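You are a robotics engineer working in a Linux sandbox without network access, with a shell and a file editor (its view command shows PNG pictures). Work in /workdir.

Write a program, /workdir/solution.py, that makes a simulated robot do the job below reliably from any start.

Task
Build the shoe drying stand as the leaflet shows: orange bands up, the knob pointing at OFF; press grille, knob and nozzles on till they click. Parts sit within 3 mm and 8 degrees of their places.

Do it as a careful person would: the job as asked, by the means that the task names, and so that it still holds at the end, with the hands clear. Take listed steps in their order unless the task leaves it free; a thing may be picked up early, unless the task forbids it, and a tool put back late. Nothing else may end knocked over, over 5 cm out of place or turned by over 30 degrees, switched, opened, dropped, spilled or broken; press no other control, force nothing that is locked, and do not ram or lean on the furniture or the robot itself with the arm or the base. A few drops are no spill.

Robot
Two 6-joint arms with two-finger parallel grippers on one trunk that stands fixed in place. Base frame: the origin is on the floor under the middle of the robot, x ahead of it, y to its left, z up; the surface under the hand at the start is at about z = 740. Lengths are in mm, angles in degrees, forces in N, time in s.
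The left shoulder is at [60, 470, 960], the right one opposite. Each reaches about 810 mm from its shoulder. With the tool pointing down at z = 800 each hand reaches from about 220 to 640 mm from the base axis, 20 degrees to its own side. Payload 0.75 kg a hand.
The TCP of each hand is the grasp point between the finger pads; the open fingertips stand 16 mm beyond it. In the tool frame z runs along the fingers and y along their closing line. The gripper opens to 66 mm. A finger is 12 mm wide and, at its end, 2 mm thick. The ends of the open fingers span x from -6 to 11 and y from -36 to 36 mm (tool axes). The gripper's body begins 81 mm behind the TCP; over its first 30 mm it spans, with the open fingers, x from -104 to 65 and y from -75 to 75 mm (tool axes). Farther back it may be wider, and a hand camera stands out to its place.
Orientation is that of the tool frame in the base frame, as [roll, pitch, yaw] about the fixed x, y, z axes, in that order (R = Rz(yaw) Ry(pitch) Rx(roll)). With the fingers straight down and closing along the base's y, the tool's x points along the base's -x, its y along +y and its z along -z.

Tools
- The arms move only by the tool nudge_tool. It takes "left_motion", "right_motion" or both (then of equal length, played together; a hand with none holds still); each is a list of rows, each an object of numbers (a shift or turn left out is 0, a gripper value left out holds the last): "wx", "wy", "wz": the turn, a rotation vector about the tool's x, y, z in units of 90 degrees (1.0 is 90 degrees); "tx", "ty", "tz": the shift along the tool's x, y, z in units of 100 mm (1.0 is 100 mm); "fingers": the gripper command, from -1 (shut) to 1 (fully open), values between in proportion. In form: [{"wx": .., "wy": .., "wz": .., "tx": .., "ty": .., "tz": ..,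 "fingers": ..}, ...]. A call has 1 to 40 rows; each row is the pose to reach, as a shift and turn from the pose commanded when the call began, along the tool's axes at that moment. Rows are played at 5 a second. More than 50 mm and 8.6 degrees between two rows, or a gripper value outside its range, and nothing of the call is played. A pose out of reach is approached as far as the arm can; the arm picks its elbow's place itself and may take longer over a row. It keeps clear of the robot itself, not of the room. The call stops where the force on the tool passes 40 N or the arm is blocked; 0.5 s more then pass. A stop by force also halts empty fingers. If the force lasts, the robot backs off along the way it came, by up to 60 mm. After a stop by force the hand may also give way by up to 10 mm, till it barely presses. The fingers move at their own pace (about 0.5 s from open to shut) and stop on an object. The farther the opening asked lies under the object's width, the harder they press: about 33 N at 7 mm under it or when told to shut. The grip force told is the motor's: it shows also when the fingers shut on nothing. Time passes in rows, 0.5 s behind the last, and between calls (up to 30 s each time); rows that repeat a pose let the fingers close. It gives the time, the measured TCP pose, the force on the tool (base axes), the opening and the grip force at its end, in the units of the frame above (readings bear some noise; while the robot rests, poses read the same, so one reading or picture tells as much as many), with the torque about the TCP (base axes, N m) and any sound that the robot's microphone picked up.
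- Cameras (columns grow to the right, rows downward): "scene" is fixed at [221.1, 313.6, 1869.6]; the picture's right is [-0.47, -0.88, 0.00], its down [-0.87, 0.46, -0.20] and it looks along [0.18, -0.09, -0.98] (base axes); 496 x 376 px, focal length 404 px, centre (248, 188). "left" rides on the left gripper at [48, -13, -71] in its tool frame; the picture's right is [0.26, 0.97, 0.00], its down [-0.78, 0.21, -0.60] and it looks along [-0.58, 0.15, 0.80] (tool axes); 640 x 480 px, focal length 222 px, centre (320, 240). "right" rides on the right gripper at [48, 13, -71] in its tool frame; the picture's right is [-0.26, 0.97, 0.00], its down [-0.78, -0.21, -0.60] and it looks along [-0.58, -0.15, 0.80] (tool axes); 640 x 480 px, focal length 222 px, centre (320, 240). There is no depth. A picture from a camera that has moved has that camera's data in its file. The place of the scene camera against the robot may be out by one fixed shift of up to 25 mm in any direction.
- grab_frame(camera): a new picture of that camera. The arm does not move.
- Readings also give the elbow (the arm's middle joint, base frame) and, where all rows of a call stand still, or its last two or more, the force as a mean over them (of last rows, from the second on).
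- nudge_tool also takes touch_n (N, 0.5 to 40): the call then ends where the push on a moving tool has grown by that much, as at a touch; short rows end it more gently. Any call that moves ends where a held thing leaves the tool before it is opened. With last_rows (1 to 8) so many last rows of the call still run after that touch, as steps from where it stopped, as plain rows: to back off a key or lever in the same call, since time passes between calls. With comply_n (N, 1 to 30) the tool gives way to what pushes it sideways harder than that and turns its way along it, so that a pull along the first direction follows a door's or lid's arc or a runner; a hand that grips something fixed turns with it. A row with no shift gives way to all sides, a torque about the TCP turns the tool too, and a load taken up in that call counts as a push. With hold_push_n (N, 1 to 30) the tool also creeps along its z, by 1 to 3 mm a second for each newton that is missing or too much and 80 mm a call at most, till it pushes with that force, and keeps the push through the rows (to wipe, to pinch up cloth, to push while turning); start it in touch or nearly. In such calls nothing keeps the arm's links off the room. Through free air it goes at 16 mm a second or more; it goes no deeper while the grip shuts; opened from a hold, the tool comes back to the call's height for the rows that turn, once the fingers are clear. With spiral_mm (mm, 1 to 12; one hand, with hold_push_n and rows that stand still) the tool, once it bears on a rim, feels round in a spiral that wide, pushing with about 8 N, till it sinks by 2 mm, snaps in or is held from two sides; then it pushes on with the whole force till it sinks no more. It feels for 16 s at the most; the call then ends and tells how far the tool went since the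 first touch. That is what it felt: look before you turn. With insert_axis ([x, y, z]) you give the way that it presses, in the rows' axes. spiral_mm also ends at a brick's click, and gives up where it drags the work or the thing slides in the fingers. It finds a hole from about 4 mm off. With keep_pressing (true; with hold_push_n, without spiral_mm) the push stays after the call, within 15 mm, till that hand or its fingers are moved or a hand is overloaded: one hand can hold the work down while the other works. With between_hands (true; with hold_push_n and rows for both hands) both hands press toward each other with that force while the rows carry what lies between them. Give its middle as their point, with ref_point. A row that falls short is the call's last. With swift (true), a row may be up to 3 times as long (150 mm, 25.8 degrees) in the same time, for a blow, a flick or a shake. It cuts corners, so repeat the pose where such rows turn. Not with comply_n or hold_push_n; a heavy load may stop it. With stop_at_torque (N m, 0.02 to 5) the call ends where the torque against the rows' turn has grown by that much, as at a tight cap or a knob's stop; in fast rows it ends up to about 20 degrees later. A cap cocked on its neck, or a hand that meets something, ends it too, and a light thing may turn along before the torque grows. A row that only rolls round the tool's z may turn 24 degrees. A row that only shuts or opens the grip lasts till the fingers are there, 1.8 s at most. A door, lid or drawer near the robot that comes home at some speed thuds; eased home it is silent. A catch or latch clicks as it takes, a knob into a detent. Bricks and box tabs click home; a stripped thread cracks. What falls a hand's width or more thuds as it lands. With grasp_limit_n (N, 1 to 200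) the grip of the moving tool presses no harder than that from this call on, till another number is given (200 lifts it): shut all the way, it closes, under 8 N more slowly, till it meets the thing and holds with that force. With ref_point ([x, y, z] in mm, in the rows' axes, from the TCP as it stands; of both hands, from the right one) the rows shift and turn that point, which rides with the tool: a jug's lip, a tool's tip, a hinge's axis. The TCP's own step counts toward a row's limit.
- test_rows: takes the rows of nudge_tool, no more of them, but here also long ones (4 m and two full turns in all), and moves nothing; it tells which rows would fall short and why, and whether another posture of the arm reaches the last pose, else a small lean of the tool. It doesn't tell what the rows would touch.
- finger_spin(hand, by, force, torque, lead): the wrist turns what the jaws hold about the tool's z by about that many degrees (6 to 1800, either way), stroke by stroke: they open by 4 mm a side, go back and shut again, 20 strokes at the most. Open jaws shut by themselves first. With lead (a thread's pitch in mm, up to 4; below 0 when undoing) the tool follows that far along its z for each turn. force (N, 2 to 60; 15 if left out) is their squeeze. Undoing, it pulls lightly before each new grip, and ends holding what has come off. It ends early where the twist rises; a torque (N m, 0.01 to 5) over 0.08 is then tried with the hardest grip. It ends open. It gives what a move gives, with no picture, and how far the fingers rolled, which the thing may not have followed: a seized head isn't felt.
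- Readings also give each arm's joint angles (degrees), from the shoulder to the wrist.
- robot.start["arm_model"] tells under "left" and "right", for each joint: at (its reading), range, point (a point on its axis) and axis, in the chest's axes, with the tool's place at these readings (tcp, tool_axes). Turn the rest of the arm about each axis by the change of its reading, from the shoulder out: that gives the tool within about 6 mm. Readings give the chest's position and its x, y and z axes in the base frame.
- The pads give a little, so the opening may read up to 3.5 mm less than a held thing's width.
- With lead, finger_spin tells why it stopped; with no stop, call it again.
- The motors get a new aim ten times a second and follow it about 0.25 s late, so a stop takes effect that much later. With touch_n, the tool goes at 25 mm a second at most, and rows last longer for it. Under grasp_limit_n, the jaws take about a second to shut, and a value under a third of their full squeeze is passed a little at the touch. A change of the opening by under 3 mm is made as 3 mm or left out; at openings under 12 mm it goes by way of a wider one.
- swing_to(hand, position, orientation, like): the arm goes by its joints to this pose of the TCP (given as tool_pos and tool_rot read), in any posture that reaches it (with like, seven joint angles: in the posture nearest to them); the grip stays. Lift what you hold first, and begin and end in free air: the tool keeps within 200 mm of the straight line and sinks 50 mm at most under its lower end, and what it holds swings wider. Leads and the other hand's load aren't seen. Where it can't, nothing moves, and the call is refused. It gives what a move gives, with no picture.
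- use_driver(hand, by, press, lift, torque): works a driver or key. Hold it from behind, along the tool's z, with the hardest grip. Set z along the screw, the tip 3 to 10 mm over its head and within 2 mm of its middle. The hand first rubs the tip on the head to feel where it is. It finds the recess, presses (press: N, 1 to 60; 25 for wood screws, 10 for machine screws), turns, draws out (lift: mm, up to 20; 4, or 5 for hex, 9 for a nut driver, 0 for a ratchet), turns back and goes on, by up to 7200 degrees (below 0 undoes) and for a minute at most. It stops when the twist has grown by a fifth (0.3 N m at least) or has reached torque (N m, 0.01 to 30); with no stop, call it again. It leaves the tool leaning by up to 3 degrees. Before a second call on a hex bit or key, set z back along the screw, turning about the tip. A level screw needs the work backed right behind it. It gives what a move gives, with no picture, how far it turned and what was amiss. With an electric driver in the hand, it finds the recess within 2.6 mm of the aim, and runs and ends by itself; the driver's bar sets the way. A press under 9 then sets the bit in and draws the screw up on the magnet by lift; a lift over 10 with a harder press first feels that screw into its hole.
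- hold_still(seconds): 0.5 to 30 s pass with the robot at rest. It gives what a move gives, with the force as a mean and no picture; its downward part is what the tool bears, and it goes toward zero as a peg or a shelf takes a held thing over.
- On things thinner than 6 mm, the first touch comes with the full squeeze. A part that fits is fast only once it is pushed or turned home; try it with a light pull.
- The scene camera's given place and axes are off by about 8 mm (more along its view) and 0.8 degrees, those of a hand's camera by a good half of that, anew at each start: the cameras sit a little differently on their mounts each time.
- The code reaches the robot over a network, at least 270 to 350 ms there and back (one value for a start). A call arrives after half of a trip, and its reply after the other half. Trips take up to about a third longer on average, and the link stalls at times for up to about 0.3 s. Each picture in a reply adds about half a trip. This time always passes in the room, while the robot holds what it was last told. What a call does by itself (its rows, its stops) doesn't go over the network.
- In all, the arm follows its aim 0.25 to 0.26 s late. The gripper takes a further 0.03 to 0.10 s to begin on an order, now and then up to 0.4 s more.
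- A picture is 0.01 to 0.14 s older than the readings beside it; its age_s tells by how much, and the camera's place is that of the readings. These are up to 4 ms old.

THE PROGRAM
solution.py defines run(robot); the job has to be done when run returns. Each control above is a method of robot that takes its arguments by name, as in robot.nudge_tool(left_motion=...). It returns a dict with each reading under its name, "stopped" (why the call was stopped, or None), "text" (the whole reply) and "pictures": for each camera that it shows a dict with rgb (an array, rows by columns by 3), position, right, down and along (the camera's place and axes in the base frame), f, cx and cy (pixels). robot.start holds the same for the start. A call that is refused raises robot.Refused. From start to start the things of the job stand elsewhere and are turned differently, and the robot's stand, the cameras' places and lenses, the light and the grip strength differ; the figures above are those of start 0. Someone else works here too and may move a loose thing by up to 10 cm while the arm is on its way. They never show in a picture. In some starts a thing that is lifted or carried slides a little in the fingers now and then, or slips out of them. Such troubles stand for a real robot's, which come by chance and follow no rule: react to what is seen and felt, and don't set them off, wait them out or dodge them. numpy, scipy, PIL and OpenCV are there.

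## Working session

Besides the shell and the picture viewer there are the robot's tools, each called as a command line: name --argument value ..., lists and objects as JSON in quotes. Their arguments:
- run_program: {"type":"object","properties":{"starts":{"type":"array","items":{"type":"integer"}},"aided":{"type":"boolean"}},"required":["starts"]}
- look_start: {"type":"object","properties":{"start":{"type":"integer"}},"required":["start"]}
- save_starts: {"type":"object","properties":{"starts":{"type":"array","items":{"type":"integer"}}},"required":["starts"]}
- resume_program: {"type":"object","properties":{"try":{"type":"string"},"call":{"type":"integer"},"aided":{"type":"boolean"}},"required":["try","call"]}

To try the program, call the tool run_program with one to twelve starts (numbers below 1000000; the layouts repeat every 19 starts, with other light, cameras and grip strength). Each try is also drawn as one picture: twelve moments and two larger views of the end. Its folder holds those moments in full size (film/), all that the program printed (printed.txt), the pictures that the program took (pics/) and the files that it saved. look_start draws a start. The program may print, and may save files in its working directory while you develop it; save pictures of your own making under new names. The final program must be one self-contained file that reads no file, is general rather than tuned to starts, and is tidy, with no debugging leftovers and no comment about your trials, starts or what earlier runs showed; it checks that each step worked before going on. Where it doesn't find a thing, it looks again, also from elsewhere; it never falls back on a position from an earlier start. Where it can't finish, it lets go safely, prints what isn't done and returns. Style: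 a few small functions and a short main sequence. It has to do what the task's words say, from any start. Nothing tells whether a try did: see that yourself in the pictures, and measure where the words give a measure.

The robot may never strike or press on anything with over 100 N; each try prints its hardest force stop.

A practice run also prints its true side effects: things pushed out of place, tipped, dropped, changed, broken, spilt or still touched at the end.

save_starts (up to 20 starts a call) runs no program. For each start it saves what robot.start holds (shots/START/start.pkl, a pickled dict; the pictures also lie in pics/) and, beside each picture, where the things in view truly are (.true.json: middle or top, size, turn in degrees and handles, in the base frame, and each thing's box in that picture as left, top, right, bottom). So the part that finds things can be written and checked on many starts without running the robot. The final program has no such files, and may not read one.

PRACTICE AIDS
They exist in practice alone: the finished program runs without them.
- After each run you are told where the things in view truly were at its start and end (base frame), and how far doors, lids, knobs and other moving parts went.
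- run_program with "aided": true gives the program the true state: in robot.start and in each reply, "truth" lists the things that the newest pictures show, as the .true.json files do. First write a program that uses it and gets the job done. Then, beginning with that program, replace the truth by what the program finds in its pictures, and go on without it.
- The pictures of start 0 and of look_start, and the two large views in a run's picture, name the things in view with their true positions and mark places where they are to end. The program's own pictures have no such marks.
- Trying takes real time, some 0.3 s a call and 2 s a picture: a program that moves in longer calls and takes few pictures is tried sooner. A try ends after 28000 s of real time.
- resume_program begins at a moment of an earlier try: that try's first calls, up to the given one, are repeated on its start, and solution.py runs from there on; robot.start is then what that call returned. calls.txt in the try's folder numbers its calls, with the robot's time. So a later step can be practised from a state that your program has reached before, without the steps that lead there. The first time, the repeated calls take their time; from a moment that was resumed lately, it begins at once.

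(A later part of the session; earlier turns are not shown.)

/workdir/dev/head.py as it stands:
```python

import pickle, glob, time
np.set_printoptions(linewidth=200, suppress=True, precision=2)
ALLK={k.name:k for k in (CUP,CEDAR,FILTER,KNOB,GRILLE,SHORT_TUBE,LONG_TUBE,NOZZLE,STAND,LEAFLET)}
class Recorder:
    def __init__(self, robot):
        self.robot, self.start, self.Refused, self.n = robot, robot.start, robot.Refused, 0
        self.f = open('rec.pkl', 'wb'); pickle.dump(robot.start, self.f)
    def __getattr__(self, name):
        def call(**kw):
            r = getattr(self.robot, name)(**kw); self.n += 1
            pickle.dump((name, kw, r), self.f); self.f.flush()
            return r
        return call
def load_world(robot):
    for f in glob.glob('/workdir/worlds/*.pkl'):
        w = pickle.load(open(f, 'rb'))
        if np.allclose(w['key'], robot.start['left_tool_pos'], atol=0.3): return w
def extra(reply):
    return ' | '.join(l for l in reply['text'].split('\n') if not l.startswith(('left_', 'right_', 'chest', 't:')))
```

```bash
cd /workdir; sed -E "s/left joints allow a turn about the tool's z of: \[[^]]*\]//; s/  +/ /g" runs/009_start0/printed.txt | grep -v ' home ' | cut -c1-330 | head -130
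```

```text
===== filter left 4.285586202961995 (np.int64(0), np.int64(0), np.int64(3), np.int64(0), np.int64(13)) (np.int64(0), np.int64(0), np.int64(3), np.int64(0), np.int64(0)) True
3 t12 hover [-1.8 -0.6 1.95] [-0.03 -0.53 0.6 -0.05 0.12 0.13] F [-11.7, 7.4, 1.2] gap 51.9 0.1 
refit [-0.1 -0.09 -0. ] 0.7938144329896907 0.7938144329896907
5 t15 low [-1.59 -0.12 -0.48] [-0.04 -0.05 0.05 0.2 0.47 -0.17] F [-8.1, 6.1, 2.4] gap 51.9 0.1 
7 t18 at part [0.27 0.5 2.77] [-0.01 -0.17 -0.26 0.32 0.49 -0.52] F [-12.0, 7.3, 2.9] gap 51.9 0.2 
11 t24 closed [1.7 0.53 2.95] [ 0.1 0.02 -0.55 -0.23 0.33 0.57] F [-3.1, 1.4, 1.5] gap 34.6 32.9 
12 t29 above [-0.64 -0.13 0.6 ] [ 0. -0.25 0.28 -0.16 -0.18 0.49] F [0.4, -0.5, 2.6] gap 34.6 32.8 
in hand [-0.11 0.3 0.09 2.57 0.21 2.71] 0.7647058823529411
mate [-0. -0. -0.28 0.64 -0.16 -0. ] 0.8027049864747654
14 t31 entry [-1.68 0.78 -0.99] [0.1 0.08 0.11 0.22 0.21 0.04] F [-1.8, 1.1, 2.7] gap 34.6 33.0 
in hand [ 0.06 0.6 0.04 0.05 -0.28 -1.11] 0.7647058823529411
mate [-0. -0. -0.1 -0.21 0.18 -0. ] 0.7341765057094514
18 t35 entry [-0.9 -0.34 1.03] [-0.38 -0.41 0.15 0.86 -0.24 -0.89] F [7.2, -0.9, -2.8] gap 34.6 33.2 
22 t49 pressed [ 0.06 1.24 -10.92] [ 0.44 1.06 1.5 -2.97 -2.87 3.65] F [1.2, 0.7, 5.0] gap 34.6 32.5 | the left tool went since the first touch: [-3.2, 1.9, -7.5] | stopped in row 3 (left hand): it sank and bears again, or is held from two sides; the commanded pose is now the measured one
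part now [-88.99 -39.24 46.1 ] tilt 1.4551134924011395
in hand [ 0.09 -0.43 -0.09 0.13 -0.06 0.35] 0.5555555555555556 [-88.74 -39.34 45.74]
24 t51 opened [ 0.41 1.5 -10.96] [ 0.43 1.02 1.53 -2.96 -3.06 3.72] F [3.1, 0.7, 1.3] gap 51.7 0.1 
25 t53 up [-5.03 -1.42 -6.12] [ 0. 0.77 0.45 -0.34 0.41 1.07] F [1.2, -0.6, -5.3] gap 51.7 0.1 
placed 0.7014925373134329 [-88.47 -39.95 45.81] 1.4631689445582616
27 t54 swung F [1.9, -0.9, -5.4] gap 51.7 0.0 
===== grille left 0.25051927957508113 (np.int64(0), np.int64(0), np.int64(0), np.int64(0), np.int64(6)) (np.int64(0), np.int64(0), np.int64(0), np.int64(0), np.int64(32)) True
28 t62 hover [0.48 1.19 0.98] [ 0.19 0.02 -0.27 -0.08 0.35 0.08] F [1.9, -0.4, 3.5] gap 65.7 0.0 
refit [0.6 0.3 0. ] 0.5590268780769558 0.5823469225857236
30 t65 low [0.58 0.22 0.03] [-0.06 0.11 -0.21 0.25 0.17 -0.23] F [0.9, -0.4, 2.2] gap 65.7 0.0 
31 t67 at part [1.01 0.14 1.74] [-0.03 -0.12 -0.24 0.14 0.33 0.18] F [1.7, -0.2, 3.1] gap 65.7 0.1 
35 t72 closed [ 0.59 -0.29 1.01] [ 0.06 -0.05 -0.18 -0.31 0.26 0.5 ] F [3.9, 0.0, 0.1] gap 49.3 32.8 
36 t81 above [-0.25 1.02 1. ] [ 0.06 -0.22 0.12 0.23 -0.03 0.05] F [1.5, 0.0, 3.5] gap 49.3 32.8 
in hand [-0.24 -1.2 0.16 -0.76 -0.18 0.65] 0.7670403334072657
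mate [-0. -0. 0.22 0.16 0.02 -0. ] 0.7137107998932003
38 t84 entry [ 0.1 -0.01 0.64] [ 0.02 -0.02 -0.14 -0.07 0.26 -0.18] F [1.3, -0.9, 2.8] gap 49.3 33.2 
in hand [-0.12 0.21 0.24 0.05 0.35 -0.44] 0.6237578947203498
mate [-0. -0. 0.16 0.42 -0.25 0. ] 0.6655602113648794
39 t84 entry [0.16 0.17 2.08] [-0.03 -0.29 -0.05 0.13 0.25 -0.12] F [1.3, -0.9, 2.8] gap 49.3 33.2 
41 t104 pressed [ 0.93 1.36 -10.31] [ 0.37 1.58 -0.04 -0.38 -1.35 3.08] F [-6.1, -2.8, 11.5] gap 49.3 33.4 | the left tool went since the first touch: [0.6, 0.7, -0.1]
part now [-88.88 -38.79 46.69] tilt 0.3880085689590922
in hand [-0.29 -0.4 -0.01 -0.19 0.05 -0.07] 0.6610728361799911 [-88.51 -38.9 46.75]
43 t105 opened [ 1.89 9.75 -11.73] [ 1.46 1.79 -0.04 0.1 -1.83 2.9 ] F [-2.2, 0.2, 3.8] gap 65.9 0.1 
44 t107 up [ -2.72 -1.28 -10.93] [ 0.05 1.44 0.31 -0.51 -0.5 0.76] F [-0.1, 0.4, -4.9] gap 65.9 0.1 
placed 0.7741772731552776 [-87.97 -40.21 47.62] 0.023171187471063674
46 t109 swung F [0.0, 0.6, -5.1] gap 65.9 0.1 
===== knob left 0.03658087016872982 (np.int64(0), np.int64(0), np.int64(0), np.int64(1), np.int64(27)) (np.int64(0), np.int64(0), np.int64(0), np.int64(1), np.int64(27)) True
47 t114 hover [-0.05 -0.33 2.56] [-0.04 -0.39 -0.01 -0.03 0.29 -0.33] F [1.8, -0.7, 3.2] gap 43.0 0.1 
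refit [ 0.56 -0.22 -0. ] 0.7437759823269314 0.7431822694378134
49 t117 low [-1.34 -0.09 -0.03] [-0.03 -0.02 0.05 0.06 0.3 -0.25] F [0.2, 1.2, 2.8] gap 43.0 0.0 
51 t120 at part [ 0.33 0.14 -0.26] [ 0.05 -0.01 0.1 -0.08 -0.31 0.01] F [-0.6, -0.4, 4.0] gap 43.0 0.0 
52 t122 closed [ 0.08 0.44 -0.65] [ 0.1 0.06 0.08 -0.1 -0.26 0.18] F [-1.5, 2.5, 4.5] gap 25.8 33.1 
53 t125 above [ 0.68 -0.93 0.62] [-0.18 0.04 -0.2 0.15 0.14 -0.38] F [-6.3, 5.6, -0.6] gap 25.8 32.9 
in hand [-0.29 1.25 0.86 -0.02 -0.18 -0.71] 0.7368421052631579
mate [-0. -0. 0.25 -0.44 -0.32 0. ] 0.6021052471207984
55 t128 entry [ 1.2 -0.25 1.87] [-0.09 -0.07 -0.3 0.16 0.24 -0.24] F [0.7, -1.4, 3.9] gap 25.8 32.9 
in hand [-0.3 0.19 0.2 -0.08 -0.34 -0.28] 0.7368421052631579
mate [-0. 0. -0.22 0.22 -0.16 -0. ] 0.606440385425792
59 t132 entry [-0.24 0.15 0.82] [-0.11 -0.06 -0.08 0.36 0.24 0.04] F [3.4, -4.5, -3.7] gap 25.8 32.5 
60 t148 pressed [10.28 11.45 -7.24] [ 1.26 1.52 -1.14 0.33 -1.99 1.23] F [-2.9, 3.8, 2.6] gap 25.8 33.1 | the left tool went since the first touch: [10.9, 5.5, -4.2]
part now [ 85.55 -24.33 54.74] tilt 1.6586220788229358
in hand [ 0.3 3. -0.2 -0.27 0.13 -0.01] 0.7402597402597403 [ 84.76 -24.33 54.85]
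62 t150 opened [10.71 10.14 -7.76] [ 1.06 1.62 -1.19 0.43 -2.09 0.86] F [1.6, -0.6, 2.6] gap 42.8 0.0 
63 t152 up [ -2.99 -0.37 -15.22] [ 0.01 1.73 0.2 -0.12 -0.27 0.67] F [0.6, 0.1, -4.3] gap 42.8 0.0 
placed 0.764409838901477 [ 85.41 -23.95 45.97] 1.333211383882629
65 t153 swung F [-2.4, 0.4, -2.9] gap 42.8 0.1 
===== drip cup left 0.15160826171453487 (np.int64(0), np.int64(0), np.int64(1), np.int64(1), np.int64(0)) (np.int64(0), np.int64(0), np.int64(1), np.int64(1), np.int64(21)) True
66 t159 hover [2.07 0.45 0. ] [ 0.02 0.13 -0.26 0.1 -0.16 -0.16] F [1.4, 1.0, 3.5] gap 65.8 0.0 
refit [ 0.22 0.13 -0. ] 0.8611111111111112 0.8611111111111112
68 t162 low [1.08 0.77 0.33] [ 0.01 -0.06 -0.06 0.25 -0.15 -0.21] F [1.7, 0.9, 3.5] gap 65.8 0.1 
72 t168 at part [ 0.17 0.56 -0.76] [ 0.07 0.18 -0.1 0.07 -0.01 0.02] F [-0.7, 0.4, 3.3] gap 65.8 0.0 
73 t170 closed [ 0.22 0.55 -0.84] [ 0.15 0.19 -0.1 -0.1 -0.03 0.03] F [2.3, -0.1, 4.9] gap 54.5 33.0 
74 t174 above [-1.39 -0.24 -0.84] [-0.02 -0.24 0.58 0. -0.44 -0.17] F [-9.3, 2.4, 0.2] gap 54.5 32.5 
in hand [-0.13 -0.07 0.04 -1.52 0.22 0.55] 0.8857142857142857
mate [-0. 0. -0.07 0.08 0.28 -0. ] 0.5636439746430045
76 t177 entry [-0.28 -0.44 1.18] [-0.06 -0.25 0.17 0. -0.05 -0.02] F [0.9, -1.2, 1.6] gap 54.5 32.9 
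in hand [-0.11 -0.32 0.09 0.27 -0.4 0.81] 0.8850574712643678
mate [-0. 0. 0.09 -0.03 0.16 0. ] 0.5567558527494731
77 t177 entry [-0.6 -0.56 1.44] [-0. -0.52 0.55 -0.13 -0.48 0.15] F [0.9, -1.2, 1.6] gap 54.5 32.9 
80 t185 pressed [ 1.64 0.02 -35.25] [-0.08 4.78 -0.72 0.38 -2.4 -1.16] F [-0.2, 0.1, 2.1] gap 54.5 32.8 | the left tool went since the first touch: [-0.1, 0.0, -28.2] | stopped in row 3 (left hand): it sank and bears again, or is held from two sides; the commanded pose is now the measured one
part now [-131.84 33.02 44.31] tilt 1.5350498884624275
in hand [ 0.19 -1.07 0.05 0.12 0.32 -1.01] 0.8429540334826837 [-131.51 33.52 45.27]
82 t187 opened [ 1.61 -0.53 -35.22] [-0.08 4.77 -0.72 0.22 -2.4 -1.11] F [-2.4, -0.5, 0.1] gap 65.9 0.1 
83 t188 up [ -0.88 -0.87 -10.33] [ 0.01 1.47 -0.28 -0.27 -0.03 0.79] F [1.2, -0.9, -5.2] gap 65.9 0.1 
placed 0.8489360724555122 [-131.43 32.87 44.46] 0.6701811635133378
85 t190 swung F [-2.0, 1.3, -2.8] gap 65.9 0.0 
===== short tube left 6.976368772101957e-13 (np.int64(0), np.int64(0), np.int64(0), np.int64(0), np.int64(4)) (np.int64(0), np.int64(0), np.int64(0), np.int64(0), np.int64(3)) True
86 t194 hover [1.29 1.24 1.49] [ 0.05 -0.01 -0.3 0.24 0.11 0.04] F [8.5, 4.8, -1.8] gap 47.0 0.1 
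refit [0.28 0.76 0. ] 0.383865245752941 0.5086374895834509
88 t197 low [0.83 0.37 0.28] [ 0.06 0.03 -0.12 -0.06 -0.05 0.1 ] F [0.6, 0.8, 2.1] gap 47.0 0.1 
92 t203 at part [ 1.11 -0.53 0.56] [-0.08 -0.06 -0.02 0.02 -0.24 -0.03] F [1.8, 0.9, 3.3] gap 47.0 0.1 
96 t208 closed [ 2. -0.44 0.09] [-0.01 0.11 -0.23 -0.15 -0.23 0.04] F [7.5, 4.6, -0.5] gap 29.7 33.1 
97 t212 above [ 0.64 -1.12 -0.29] [-0.19 0.09 -0.08 0.09 -0.07 -0.18] F [6.4, -1.6, -2.0] gap 29.7 33.3 
in hand [ 0.47 0.78 -0.15 -0.7 -0.5 -0.04] 0.39000818921298513
mate [-0. 0. -0.14 -0.25 -0.1 -0. ] 0.49651046636830204
99 t215 entry [ 0.18 -0.4 -0.2 ] [-0.19 0.01 0.03 0.33 -0.1 -0.49] F [1.0, -0.5, 2.6] gap 29.7 33.2 
in hand [-0.22 -1.01 0.11 0.02 0.45 -0.26] 0.2781531015648899
mate [ 0. -0. 0.02 0.15 0.15 0. ] 0.5981357628201681
100 t215 entry [ 0.44 -0.28 1.07] [ 0.12 -0.53 0.63 -0.39 -0.97 0.25] F [1.0, -0.5, 2.6] gap 29.7 33.2 
101 t235 pressed [ -0.08 1.2 -30.08] [ 0.74 2.39 2.55 -1.43 -5.44 2.22] F [-3.6, -2.8, 11.6] gap 29.5 33.3 | the left tool went since the first touch: [-0.5, 0.8, -0.3]
part now [-131.78 32.47 49.42] tilt 1.3394477063938333
in hand [ 1.06 1.13 0.04 -0.03 -0.18 -0.38] 0.27565540068163846 [-132.18 30.71 49.82]
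103 t237 opened [ 0.18 10.83 -31.8 ] [ 1.66 2.58 2.6 -0.56 -5.75 1.49] F [-1.0, -0.2, 1.8] gap 47.5 0.1 
104 t239 up [ -3.07 -0.6 -14.31] [ 0.06 1.42 0.7 -0.28 -0.62 1.09] F [-0.3, -0.8, -5.0] gap 47.5 0.0 
placed 0.333439755673502 [-133.07 30.5 50.42] 0.588336327516048
106 t240 swung F [-2.9, 0.9, -3.3] gap 47.5 0.1 
===== cedar insert left 0.8461314824857025 (np.int64(0), np.int64(0), np.int64(0), np.int64(1), np.int64(35)) (np.int64(0), np.int64(0), np.int64(0), np.int64(1), np.int64(23)) True
107 t246 hover [0.64 0.79 0.22] [ 0.05 0.09 -0.18 0.22 0.13 -0.49] F [0.7, 0.4, 3.7] gap 39.5 0.0 
refit [0.22 1.36 0. ] 0.6127958473792443 0.6705844160226675
109 t249 low [-0.11 0.91 -1.22] [ 0.03 0.18 0.12 0.4 -0.39 -0.41] F [1.3, 0.7, 2.9] gap 39.5 0.1 
112 t253 at part [ 1.27 0.56 -0.41] [ 0.05 0.23 -0.29 0.17 0.07 -0.4 ] F [1.3, 0.3, 3.0] gap 39.5 0.1 
114 t256 closed [-0.67 0.47 -0.04] [-0.04 -0.14 0.28 0.42 -0.34 -0.33] F [2.4, 1.6, 0.9] gap 22.4 33.1 
115 t260 above [ 0.09 -1.28 -0.48] [-0.16 -0.01 0.1 -0.01 -0.17 -0.28] F [-7.7, 2.2, -1.2] gap 22.4 32.7 
in hand [ 0.35 0.82 -0.06 -0.95 -0.15 -0.77] 0.6363636363636364
mate [ 0.23 0.2 0. -0.21 -0.12 0.12] 0.22384924989351088
117 t263 entry [ 0.15 0. -0.77] [-0.06 0.1 0.01 0.15 -0.08 -0.28] F [3.2, -1.2, 2.3] gap 22.4 33.2 
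in hand [ 0.03 0.59 -0.09 0.25 -0.43 0.51] 0.6428571428571429
mate [ 0.04 -0.34 -0. 0.21 0.04 -0.14] 0.07828853955234054
118 t263 entry [-0.24 -0.25 -0.16] [-0.23 0.3 -0.44 0.46 0.68 -0.66] F [3.2, -1.2, 2.3] gap 22.4 33.2 
119 t282 pressed [ 1.06 3.13 -15.09] [ 0.47 1.84 0.21 -0.15 -1.2 0.34] F [5.4, -3.0, 7.8] gap 22.4 33.3 | the left tool went since the first touch: [1.4, 2.9, 0.6]
part now [-134.64 33. 120.4 ] tilt 0.8513240149016418
in hand [-0. -0.35 -0.01 0.03 0.07 0.05] 0.3939393939393939 [-134.59 33.17 120.34]
121 t284 opened [ 0.8 5.22 -16.03] [ 0.73 1.79 0.47 -0.1 -1.56 0.25] F [3.1, -1.2, 3.2] gap 39.3 0.0 
122 t286 up [ -2.99 -0.05 -13.07] [ 0.02 1.09 0.94 -0.03 -0.54 0.67] F [1.0, -0.8, -4.8] gap 39.3 0.2 
placed 0.5918367346938775 [-132.7 31.32 119.7 ] 0.3515963619519661
124 t288 swung F [-6.0, 1.4, -2.7] gap 39.3 0.1 
===== nozzle left 1.0520016466191526 (np.int64(0), np.int64(0), np.int64(7), np.int64(1), np.int64(0)) (np.int64(0), np.int64(0), np.int64(7), np.int64(1), np.int64(4)) True
125 t292 hover [-0.16 -0.98 1.96] [-0.22 -0.38 0.09 0.27 -0.17 -0.3 ] F [1.5, -0.4, 3.4] gap 57.4 0.1 
refit [0.66 0.44 0. ] 0.5034852909397435 0.721935957838225
127 t295 low [ 1.17 -0.75 0.74] [-0.14 0. -0.32 0.52 0.02 -0.83] F [-4.4, -2.3, 3.6] gap 57.4 0.1 
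129 t299 at part [1.19 1.7 1.14] [ 0.11 -0.23 0.1 -0.26 -0.35 0.3 ] F [-4.1, -1.8, 4.0] gap 57.4 0.1 
131 t302 closed [-0.73 -1.34 -1.39] [-0.09 0.3 -0.22 0.42 0.31 0.25] F [-4.5, -2.8, 2.8] gap 37.9 33.0 
132 t310 above [-1.18 -0.25 -0.83] [-0.05 -0.01 0.04 0.44 0.08 0.03] F [0.2, 0.8, 3.4] gap 37.9 32.3 
in hand [ 0.16 -0.41 -0.33 0.02 0.01 -0.64] 0.5775533412658062
mate [-0.08 -0.06 -0. 0.8 -0.96 0. ] 0.0
134 t313 entry [-0.52 0.62 -0.84] [-0.05 -0.06 -0.06 0.75 -0.22 -0.38] F [0.9, 1.0, 2.2] gap 37.9 32.8 
```

View /workdir/runs/009_start0/film.png

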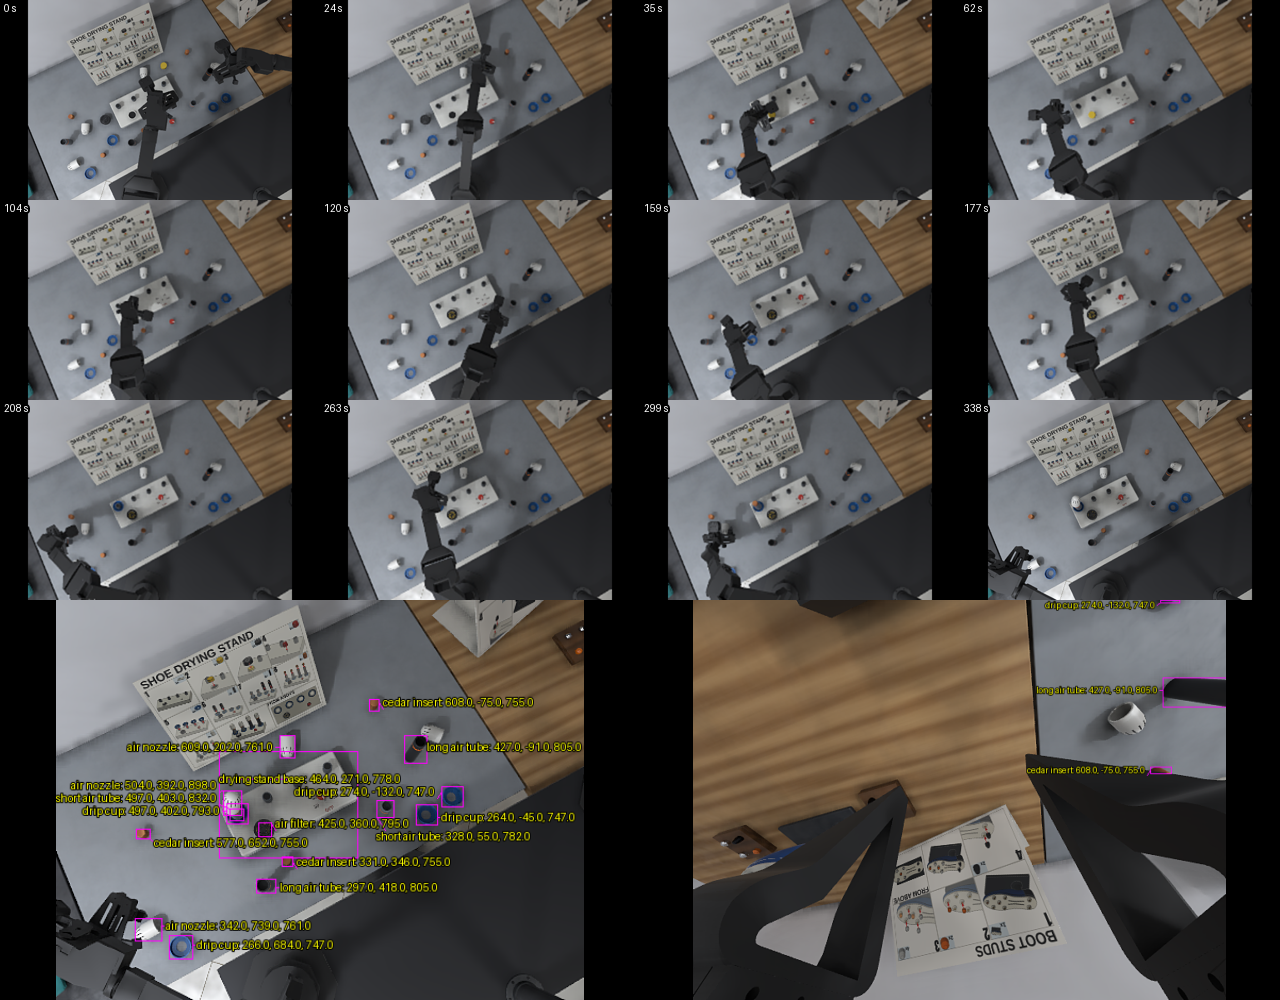

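```bash
cd /workdir && ls && wc -l src/*.py dev/*.py && cat mk.sh
```

```text
__pycache__
ba.py
ba2.py
ba3.py
build.py
cal0.pkl
cal15.pkl
dev
fr.py
fv.py
geom.pkl
gripview.py
kin.py
km.py
km2.py
lib.py
mk.sh
mkworld.py
o1.txt
o2.txt
ortho.py
ov.py
pics
runs
shots
solution.py
src
start0
survey_test.py
t1.py
t2.py
t3.py
t4.py
t5.py
t6.py
t7.py
t8.py
t9.py
t_align.py
tools.py
truecal.pkl
v
worlds
  179 src/a_arm.py
  104 src/b_things.py
  176 src/c_views.py
  127 src/d_find.py
   80 src/e_reach.py
  105 src/f_hand.py
   79 src/g_plan.py
   53 dev/e1.py
   20 dev/head.py
  923 total
cd /workdir; cat src/*.py dev/head.py "$1" > solution.py; python -m py_compile solution.py
```

```bash
cd /workdir && cat src/a_arm.py src/b_things.py
```

```text
"""Builds the shoe drying stand.

The arms first look the table over and calibrate themselves on what they see. Then each part is
picked, measured in the hand, led onto its seat, pressed home and checked in a new picture.
Lengths are in mm; poses are 4 x 4 matrices in the robot's base frame.
"""
import math
from functools import cached_property, lru_cache
from itertools import product
from typing import NamedTuple
from weakref import WeakSet

import cv2
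import numpy as np
from scipy import ndimage
from scipy.spatial import ConvexHull
from scipy.spatial.transform import Rotation

TABLE = 740.0
UP = np.array([0.0, 0.0, 1.0])


class Trouble(Exception):
    """A step did not work out."""


# ---------------------------------------------------------------- poses

def pose(place=(0, 0, 0), turn=(0, 0, 0)):
    """The pose at a place, turned by a rotation vector in degrees."""
    matrix = np.eye(4)
    matrix[:3, :3] = cv2.Rodrigues(np.radians(np.array(turn, float)))[0]
    matrix[:3, 3] = place
    return matrix


def spin(degrees):
    return pose(turn=(0, 0, degrees))


def inverse(matrix):
    return np.linalg.inv(matrix)


def carry(matrix, points):
    return points @ matrix[:3, :3].T + matrix[:3, 3]


def turn_of(matrix):
    return Rotation.from_matrix(matrix[:3, :3]).as_rotvec(degrees=True)


def shifted(matrix, shift):
    return pose(shift) @ matrix


def nudged(matrix, step):
    """The pose turned about its own origin by step[:3] and shifted by step[3:], in base axes."""
    return pose(matrix[:3, 3] + step[3:], step[:3]) @ shifted(matrix, -matrix[:3, 3])


def twists(axes, origin):
    """The motions of turns about the axes through origin (per degree) and of shifts along them."""
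    turns = np.radians(np.c_[axes.T, np.cross(origin, axes.T)])
    return np.r_[turns, np.c_[np.zeros((3, 3)), axes.T]]


def angle(first, second):
    return math.degrees(math.atan2(np.linalg.norm(np.cross(first, second)), first @ second))


def pointing(heading, lean, roll=0):
    """A tool that points down, but for a lean toward the heading."""
    return spin(heading) @ pose(turn=(0, 180 - lean, 0)) @ spin(roll)


# ---------------------------------------------------------------- arm model

JOINT_AXES = np.eye(3)[[2, 1, 1, 0, 1, 0]]
LINKS = np.array([[0, 0, 0], [60, 0, 300], [0, 0, 0], [300, 0, 0], [0, 0, 0], [200, 0, 0]], float)
UPPER_ARM, FOREARM, HAND = math.hypot(60, 300), 300.0, 200.0
ELBOW_ZERO = np.array([0, 0, -90, 0, 0, 0])
FLANGE = pose(turn=(0, 90, 0))


def chain(shoulder, joints):
    """The frame of each joint, and last the tool's pose."""
    frames = [shoulder]
    for axis, link, degrees in zip(JOINT_AXES, LINKS, joints + ELBOW_ZERO):
        frames.append(frames[-1] @ pose(turn=axis * degrees) @ pose(link))
    return frames[:-1] + [frames[-1] @ FLANGE]


def solve_joints(shoulder, tools):
    """The joint angles that put the tool at each pose with the elbow up; nan where it is out of reach."""
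    local = inverse(shoulder) @ tools
    x, y, z = np.moveaxis(local[..., :3, 3] - HAND * local[..., :3, 2], -1, 0)
    span = np.sqrt(x * x + y * y + z * z)
    span = np.where((span > 100) & (span < UPPER_ARM + FOREARM), span, np.nan)
    rise, heading = np.arcsin(z / span), np.arctan2(y, x)
    upper = rise + np.arccos((UPPER_ARM ** 2 + span ** 2 - FOREARM ** 2) / (2 * UPPER_ARM * span))
    fore = np.arccos((FOREARM ** 2 + span ** 2 - UPPER_ARM ** 2) / (2 * FOREARM * span)) - rise
    along = np.stack([np.cos(heading) * np.cos(fore), np.sin(heading) * np.cos(fore), -np.sin(fore)], -1)
    across = np.stack([-np.sin(heading), np.cos(heading), 0 * heading], -1)
    wrist = np.stack([along, across, np.cross(along, across)], -2) @ local[..., :3, :3] @ FLANGE[:3, :3].T
    lift = np.pi / 2 - upper - math.atan2(60, 300)
    return np.degrees(np.stack([heading, lift, fore + np.pi / 2 - lift, np.arctan2(wrist[..., 1, 0], -wrist[..., 2, 0]),
                                np.arccos(np.clip(wrist[..., 0, 0], -1, 1)),
                                np.arctan2(wrist[..., 0, 1], wrist[..., 0, 2])], -1))


def tool_reading(reply, side):
    turn = Rotation.from_euler("xyz", reply[side + "_tool_rot"], degrees=True)
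    return pose(reply[side + "_tool_pos"], turn.as_rotvec(degrees=True))


def camera_reading(picture):
    axes = np.array([picture["right"], picture["down"], picture["along"]], float).T
    return pose(picture["position"], Rotation.from_matrix(axes).as_rotvec(degrees=True))


class Rig:
    """What carries a camera. Its errors, about as large as its spread, are fitted to the pictures."""

    def __init__(self):
        self.error, self.views = np.zeros(len(self.spread)), WeakSet()

    def correct(self, step):
        self.error = self.error + step
        for view in self.views:
            view.refresh()


class SceneCamera(Rig):
    spread = np.array([1, 1, 1, 20, 20, 20.0])

    def camera(self, reading):
        return nudged(reading, self.error)

    def motions(self, reading):
        return twists(np.eye(3), self.camera(reading)[:3, 3])


class ArmModel(Rig):
    """Where an arm truly is: offsets of its joints, of its mount and of its camera are fitted."""
    spread = np.array([1, 1, 1, 4, 4, 4, 0.4, 0.4, 0.1, 5, 5, 1, 0.4, 0.4, 0.4, 5, 5, 5])

    def __init__(self, start, side):
        super().__init__()
        self.shoulder = pose(np.add(start["chest position"], start["arm_model"][side]["point"][1]))
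        self.bracket = inverse(tool_reading(start, side)) @ camera_reading(start["pictures"][side])

    @property
    def mount(self):
        return nudged(self.shoulder, self.error[6:12])

    @property
    def lens(self):
        """The camera's true pose in the tool frame."""
        return nudged(self.bracket, self.error[12:])

    def frames(self, joints):
        return chain(self.mount, joints + self.error[:6])

    def joints_for(self, tools):
        """The joint readings at which the tool truly has these poses."""
        return solve_joints(self.mount, tools) - self.error[:6]

    def frames_at(self, reading):
        return self.frames(solve_joints(self.shoulder, reading @ inverse(self.bracket)))

    def camera(self, reading):
        return self.frames_at(reading)[-1] @ self.lens

    def motions(self, reading):
        *frames, tool = self.frames_at(reading)
        axes = np.array([frame[:3, :3] @ axis for frame, axis in zip(frames, JOINT_AXES)])
        joints = np.radians(np.c_[axes, np.cross([frame[:3, 3] for frame in frames], axes)])
        return np.r_[joints, twists(np.eye(3), self.mount[:3, 3]), twists(tool[:3, :3], (tool @ self.lens)[:3, 3])]

# ---------------------------------------------------------------- things

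# The edge of a patch is where this mix of red, green and blue drops.
CONTRAST = {"blue": (-1, 0, 1), "not blue": (1, 0, -1), "orange": (1, 0, -1), "yellow": (0.5, 0.5, -1),
            "red": (1, -1, 0), "not red": (0, 0.5, 0.5), "white": (0.6, 0.5, -0.1), "dark": (-0.3, -0.4, -0.3)}


def lathe(profile, middle=(0, 0), corners=32):
    """Points on the rings of a turned shape; the profile holds (radius, height) pairs."""
    around = np.linspace(0, 2 * np.pi, corners, endpoint=False)
    return np.array([(middle[0] + r * math.cos(a), middle[1] + r * math.sin(a), z)
                     for r, z in profile for a in around])


def block(*sections):
    """Points on the edges of a shape with oblong sections (x from, x to, y from, y to, z)."""
    return np.array([point for x0, x1, y0, y1, z in sections for t in np.linspace(0, 1, 2 + int((x1 - x0) / 40))
                     for point in ((x0 + t * (x1 - x0), y0, z), (x0 + t * (x1 - x0), y1, z))], float)


def faces(points):
    return np.unique(ConvexHull(points).equations.round(3), axis=0)


class Kind:
    """A shape: convex patches of one colour each, and the convex solids that it fills."""

    def __init__(self, name, patches, solids, opaque=True):
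        self.name, self.patches, self.opaque, self.colour = name, patches, opaque, patches[0][1]
        self.solids = [faces(points) for points in solids]
        self.corners = np.concatenate(solids)
        self.radius = np.hypot(*self.corners[:, :2].T).max()
        self.height = self.corners[:, 2].max()
        self.middle = np.array([0, 0, self.height / 2])
        self.size = np.linalg.norm(self.corners - self.middle, axis=1).max()


def turned(name, colour, profile, *details, opaque=True):
    return Kind(name, [(lathe(profile), colour), *details], [lathe(profile, corners=16)], opaque)


def tube(name, height):
    band, bore = lathe([(16.3, height - 24.5), (16.3, height - 17)]), lathe([(12.8, height)])
    return turned(name, "dark", [(15.6, 0), (15.6, height)], (band, "orange"), (bore, "dark"))


FILTER = turned("filter", "yellow", [(17, 0), (18, 1), (18, 18), (17, 19)])
GRILLE = turned("grille", "dark", [(26, 0), (26, 22.3), (24.5, 23.8)])
KNOB = turned("knob", "red", [(13.6, 0), (13, 17.5), (12, 18.5)], (block((1.5, 13.5, -1.4, 1.4, 18.7)), "not red"))
CUP = turned("drip cup", "blue", [(24.5, 0), (28.2, 15)], (lathe([(13, 2)]), "not blue"), opaque=False)
SHORT_TUBE, LONG_TUBE = tube("short tube", 85), tube("long tube", 130)
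CEDAR = turned("cedar insert", "orange", [(10.5, 0), (11.9, 1.5), (11.9, 28.5), (10.5, 30)])
NOZZLE = turned("nozzle", "white", [(20.4, 0), (20.6, 34), (18, 44), (14.1, 52), (6.5, 57), (3, 58)])

DECK, SPIGOT_TOP = 45.5, 76.5
SPIGOTS, WELL, SHAFT = [(x, 32) for x in (-132, -44, 44, 132)], (-88, -40), (88, -40)
BOX = block((-162, 162, -67, 67, 0), (-170, 170, -75, 75, 8), (-170, 170, -75, 75, 41), (-165, 165, -70, 70, DECK))
POSTS = [lathe([(12.3, DECK), (12.3, SPIGOT_TOP)], middle, 20) for middle in SPIGOTS]
STAND = Kind("base", [(BOX, "white"), (lathe([(18.5, 54)], WELL), "dark"), *((post, "dark") for post in POSTS)],
             [BOX, *POSTS, lathe([(22.3, DECK), (22.3, 54)], WELL, 12), lathe([(3, DECK), (3, 59)], SHAFT, 4)])
EASEL = block((-210, 210, 0, 190, 0), (-210, 210, 74, 170, 129), (-210, 210, 148, 150, 258))
LEAFLET = Kind("leaflet", [(EASEL, "white")], [EASEL])


class Thing:
    def __init__(self, kind, where):
        self.kind = kind
        self.put(where)

    def put(self, where, spread=(0, 0, 20, 20, 20, 0), anchor=None):
        """Sets the pose, and how far a fit may turn and shift it about the anchor."""
        self.anchor = pose(carry(where, self.kind.middle)) if anchor is None else anchor
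        self.local = inverse(self.anchor) @ where
        self.pose, self.spread, self.error = where, np.maximum(spread, 1e-3), np.zeros(6)

    def correct(self, step):
        self.error = self.error + step
        self.pose = self.anchor @ pose(self.error[3:], self.error[:3]) @ self.local

    def motions(self):
        return twists(self.anchor[:3, :3], carry(self.anchor, self.error[3:]))

    @property
    def middle(self):
        return carry(self.pose, self.kind.middle)

    def distance(self, points):
        """How far the points lie outside the thing, at the least."""
        local = (points - self.pose[:3, 3]) @ self.pose[:3, :3]
        return np.min([(local @ solid[:, :3].T + solid[:, 3]).max(-1) for solid in self.kind.solids], axis=0)

    def hides(self, points, eye):
        """Whether the thing lies between each point and the eye."""
        rays, hidden = eye - points, np.zeros(len(points), bool)
        near = np.linalg.norm(np.cross(rays, self.middle - eye), axis=1) < self.kind.size * np.linalg.norm(rays, axis=1)
        if self.kind.opaque and near.any():
            starts, rays = (points[near] - self.pose[:3, 3]) @ self.pose[:3, :3], rays[near] @ self.pose[:3, :3]
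            for solid in self.kind.solids:
                rates = rays @ solid[:, :3].T + 1e-9
                crossings = -(starts @ solid[:, :3].T + solid[:, 3] + 0.6) / rates
                enters = np.where(rates < 0, crossings, 0).max(1, initial=0)
                hidden[near] |= enters < np.where(rates > 0, crossings, 1).min(1, initial=1)
        return hidden
```

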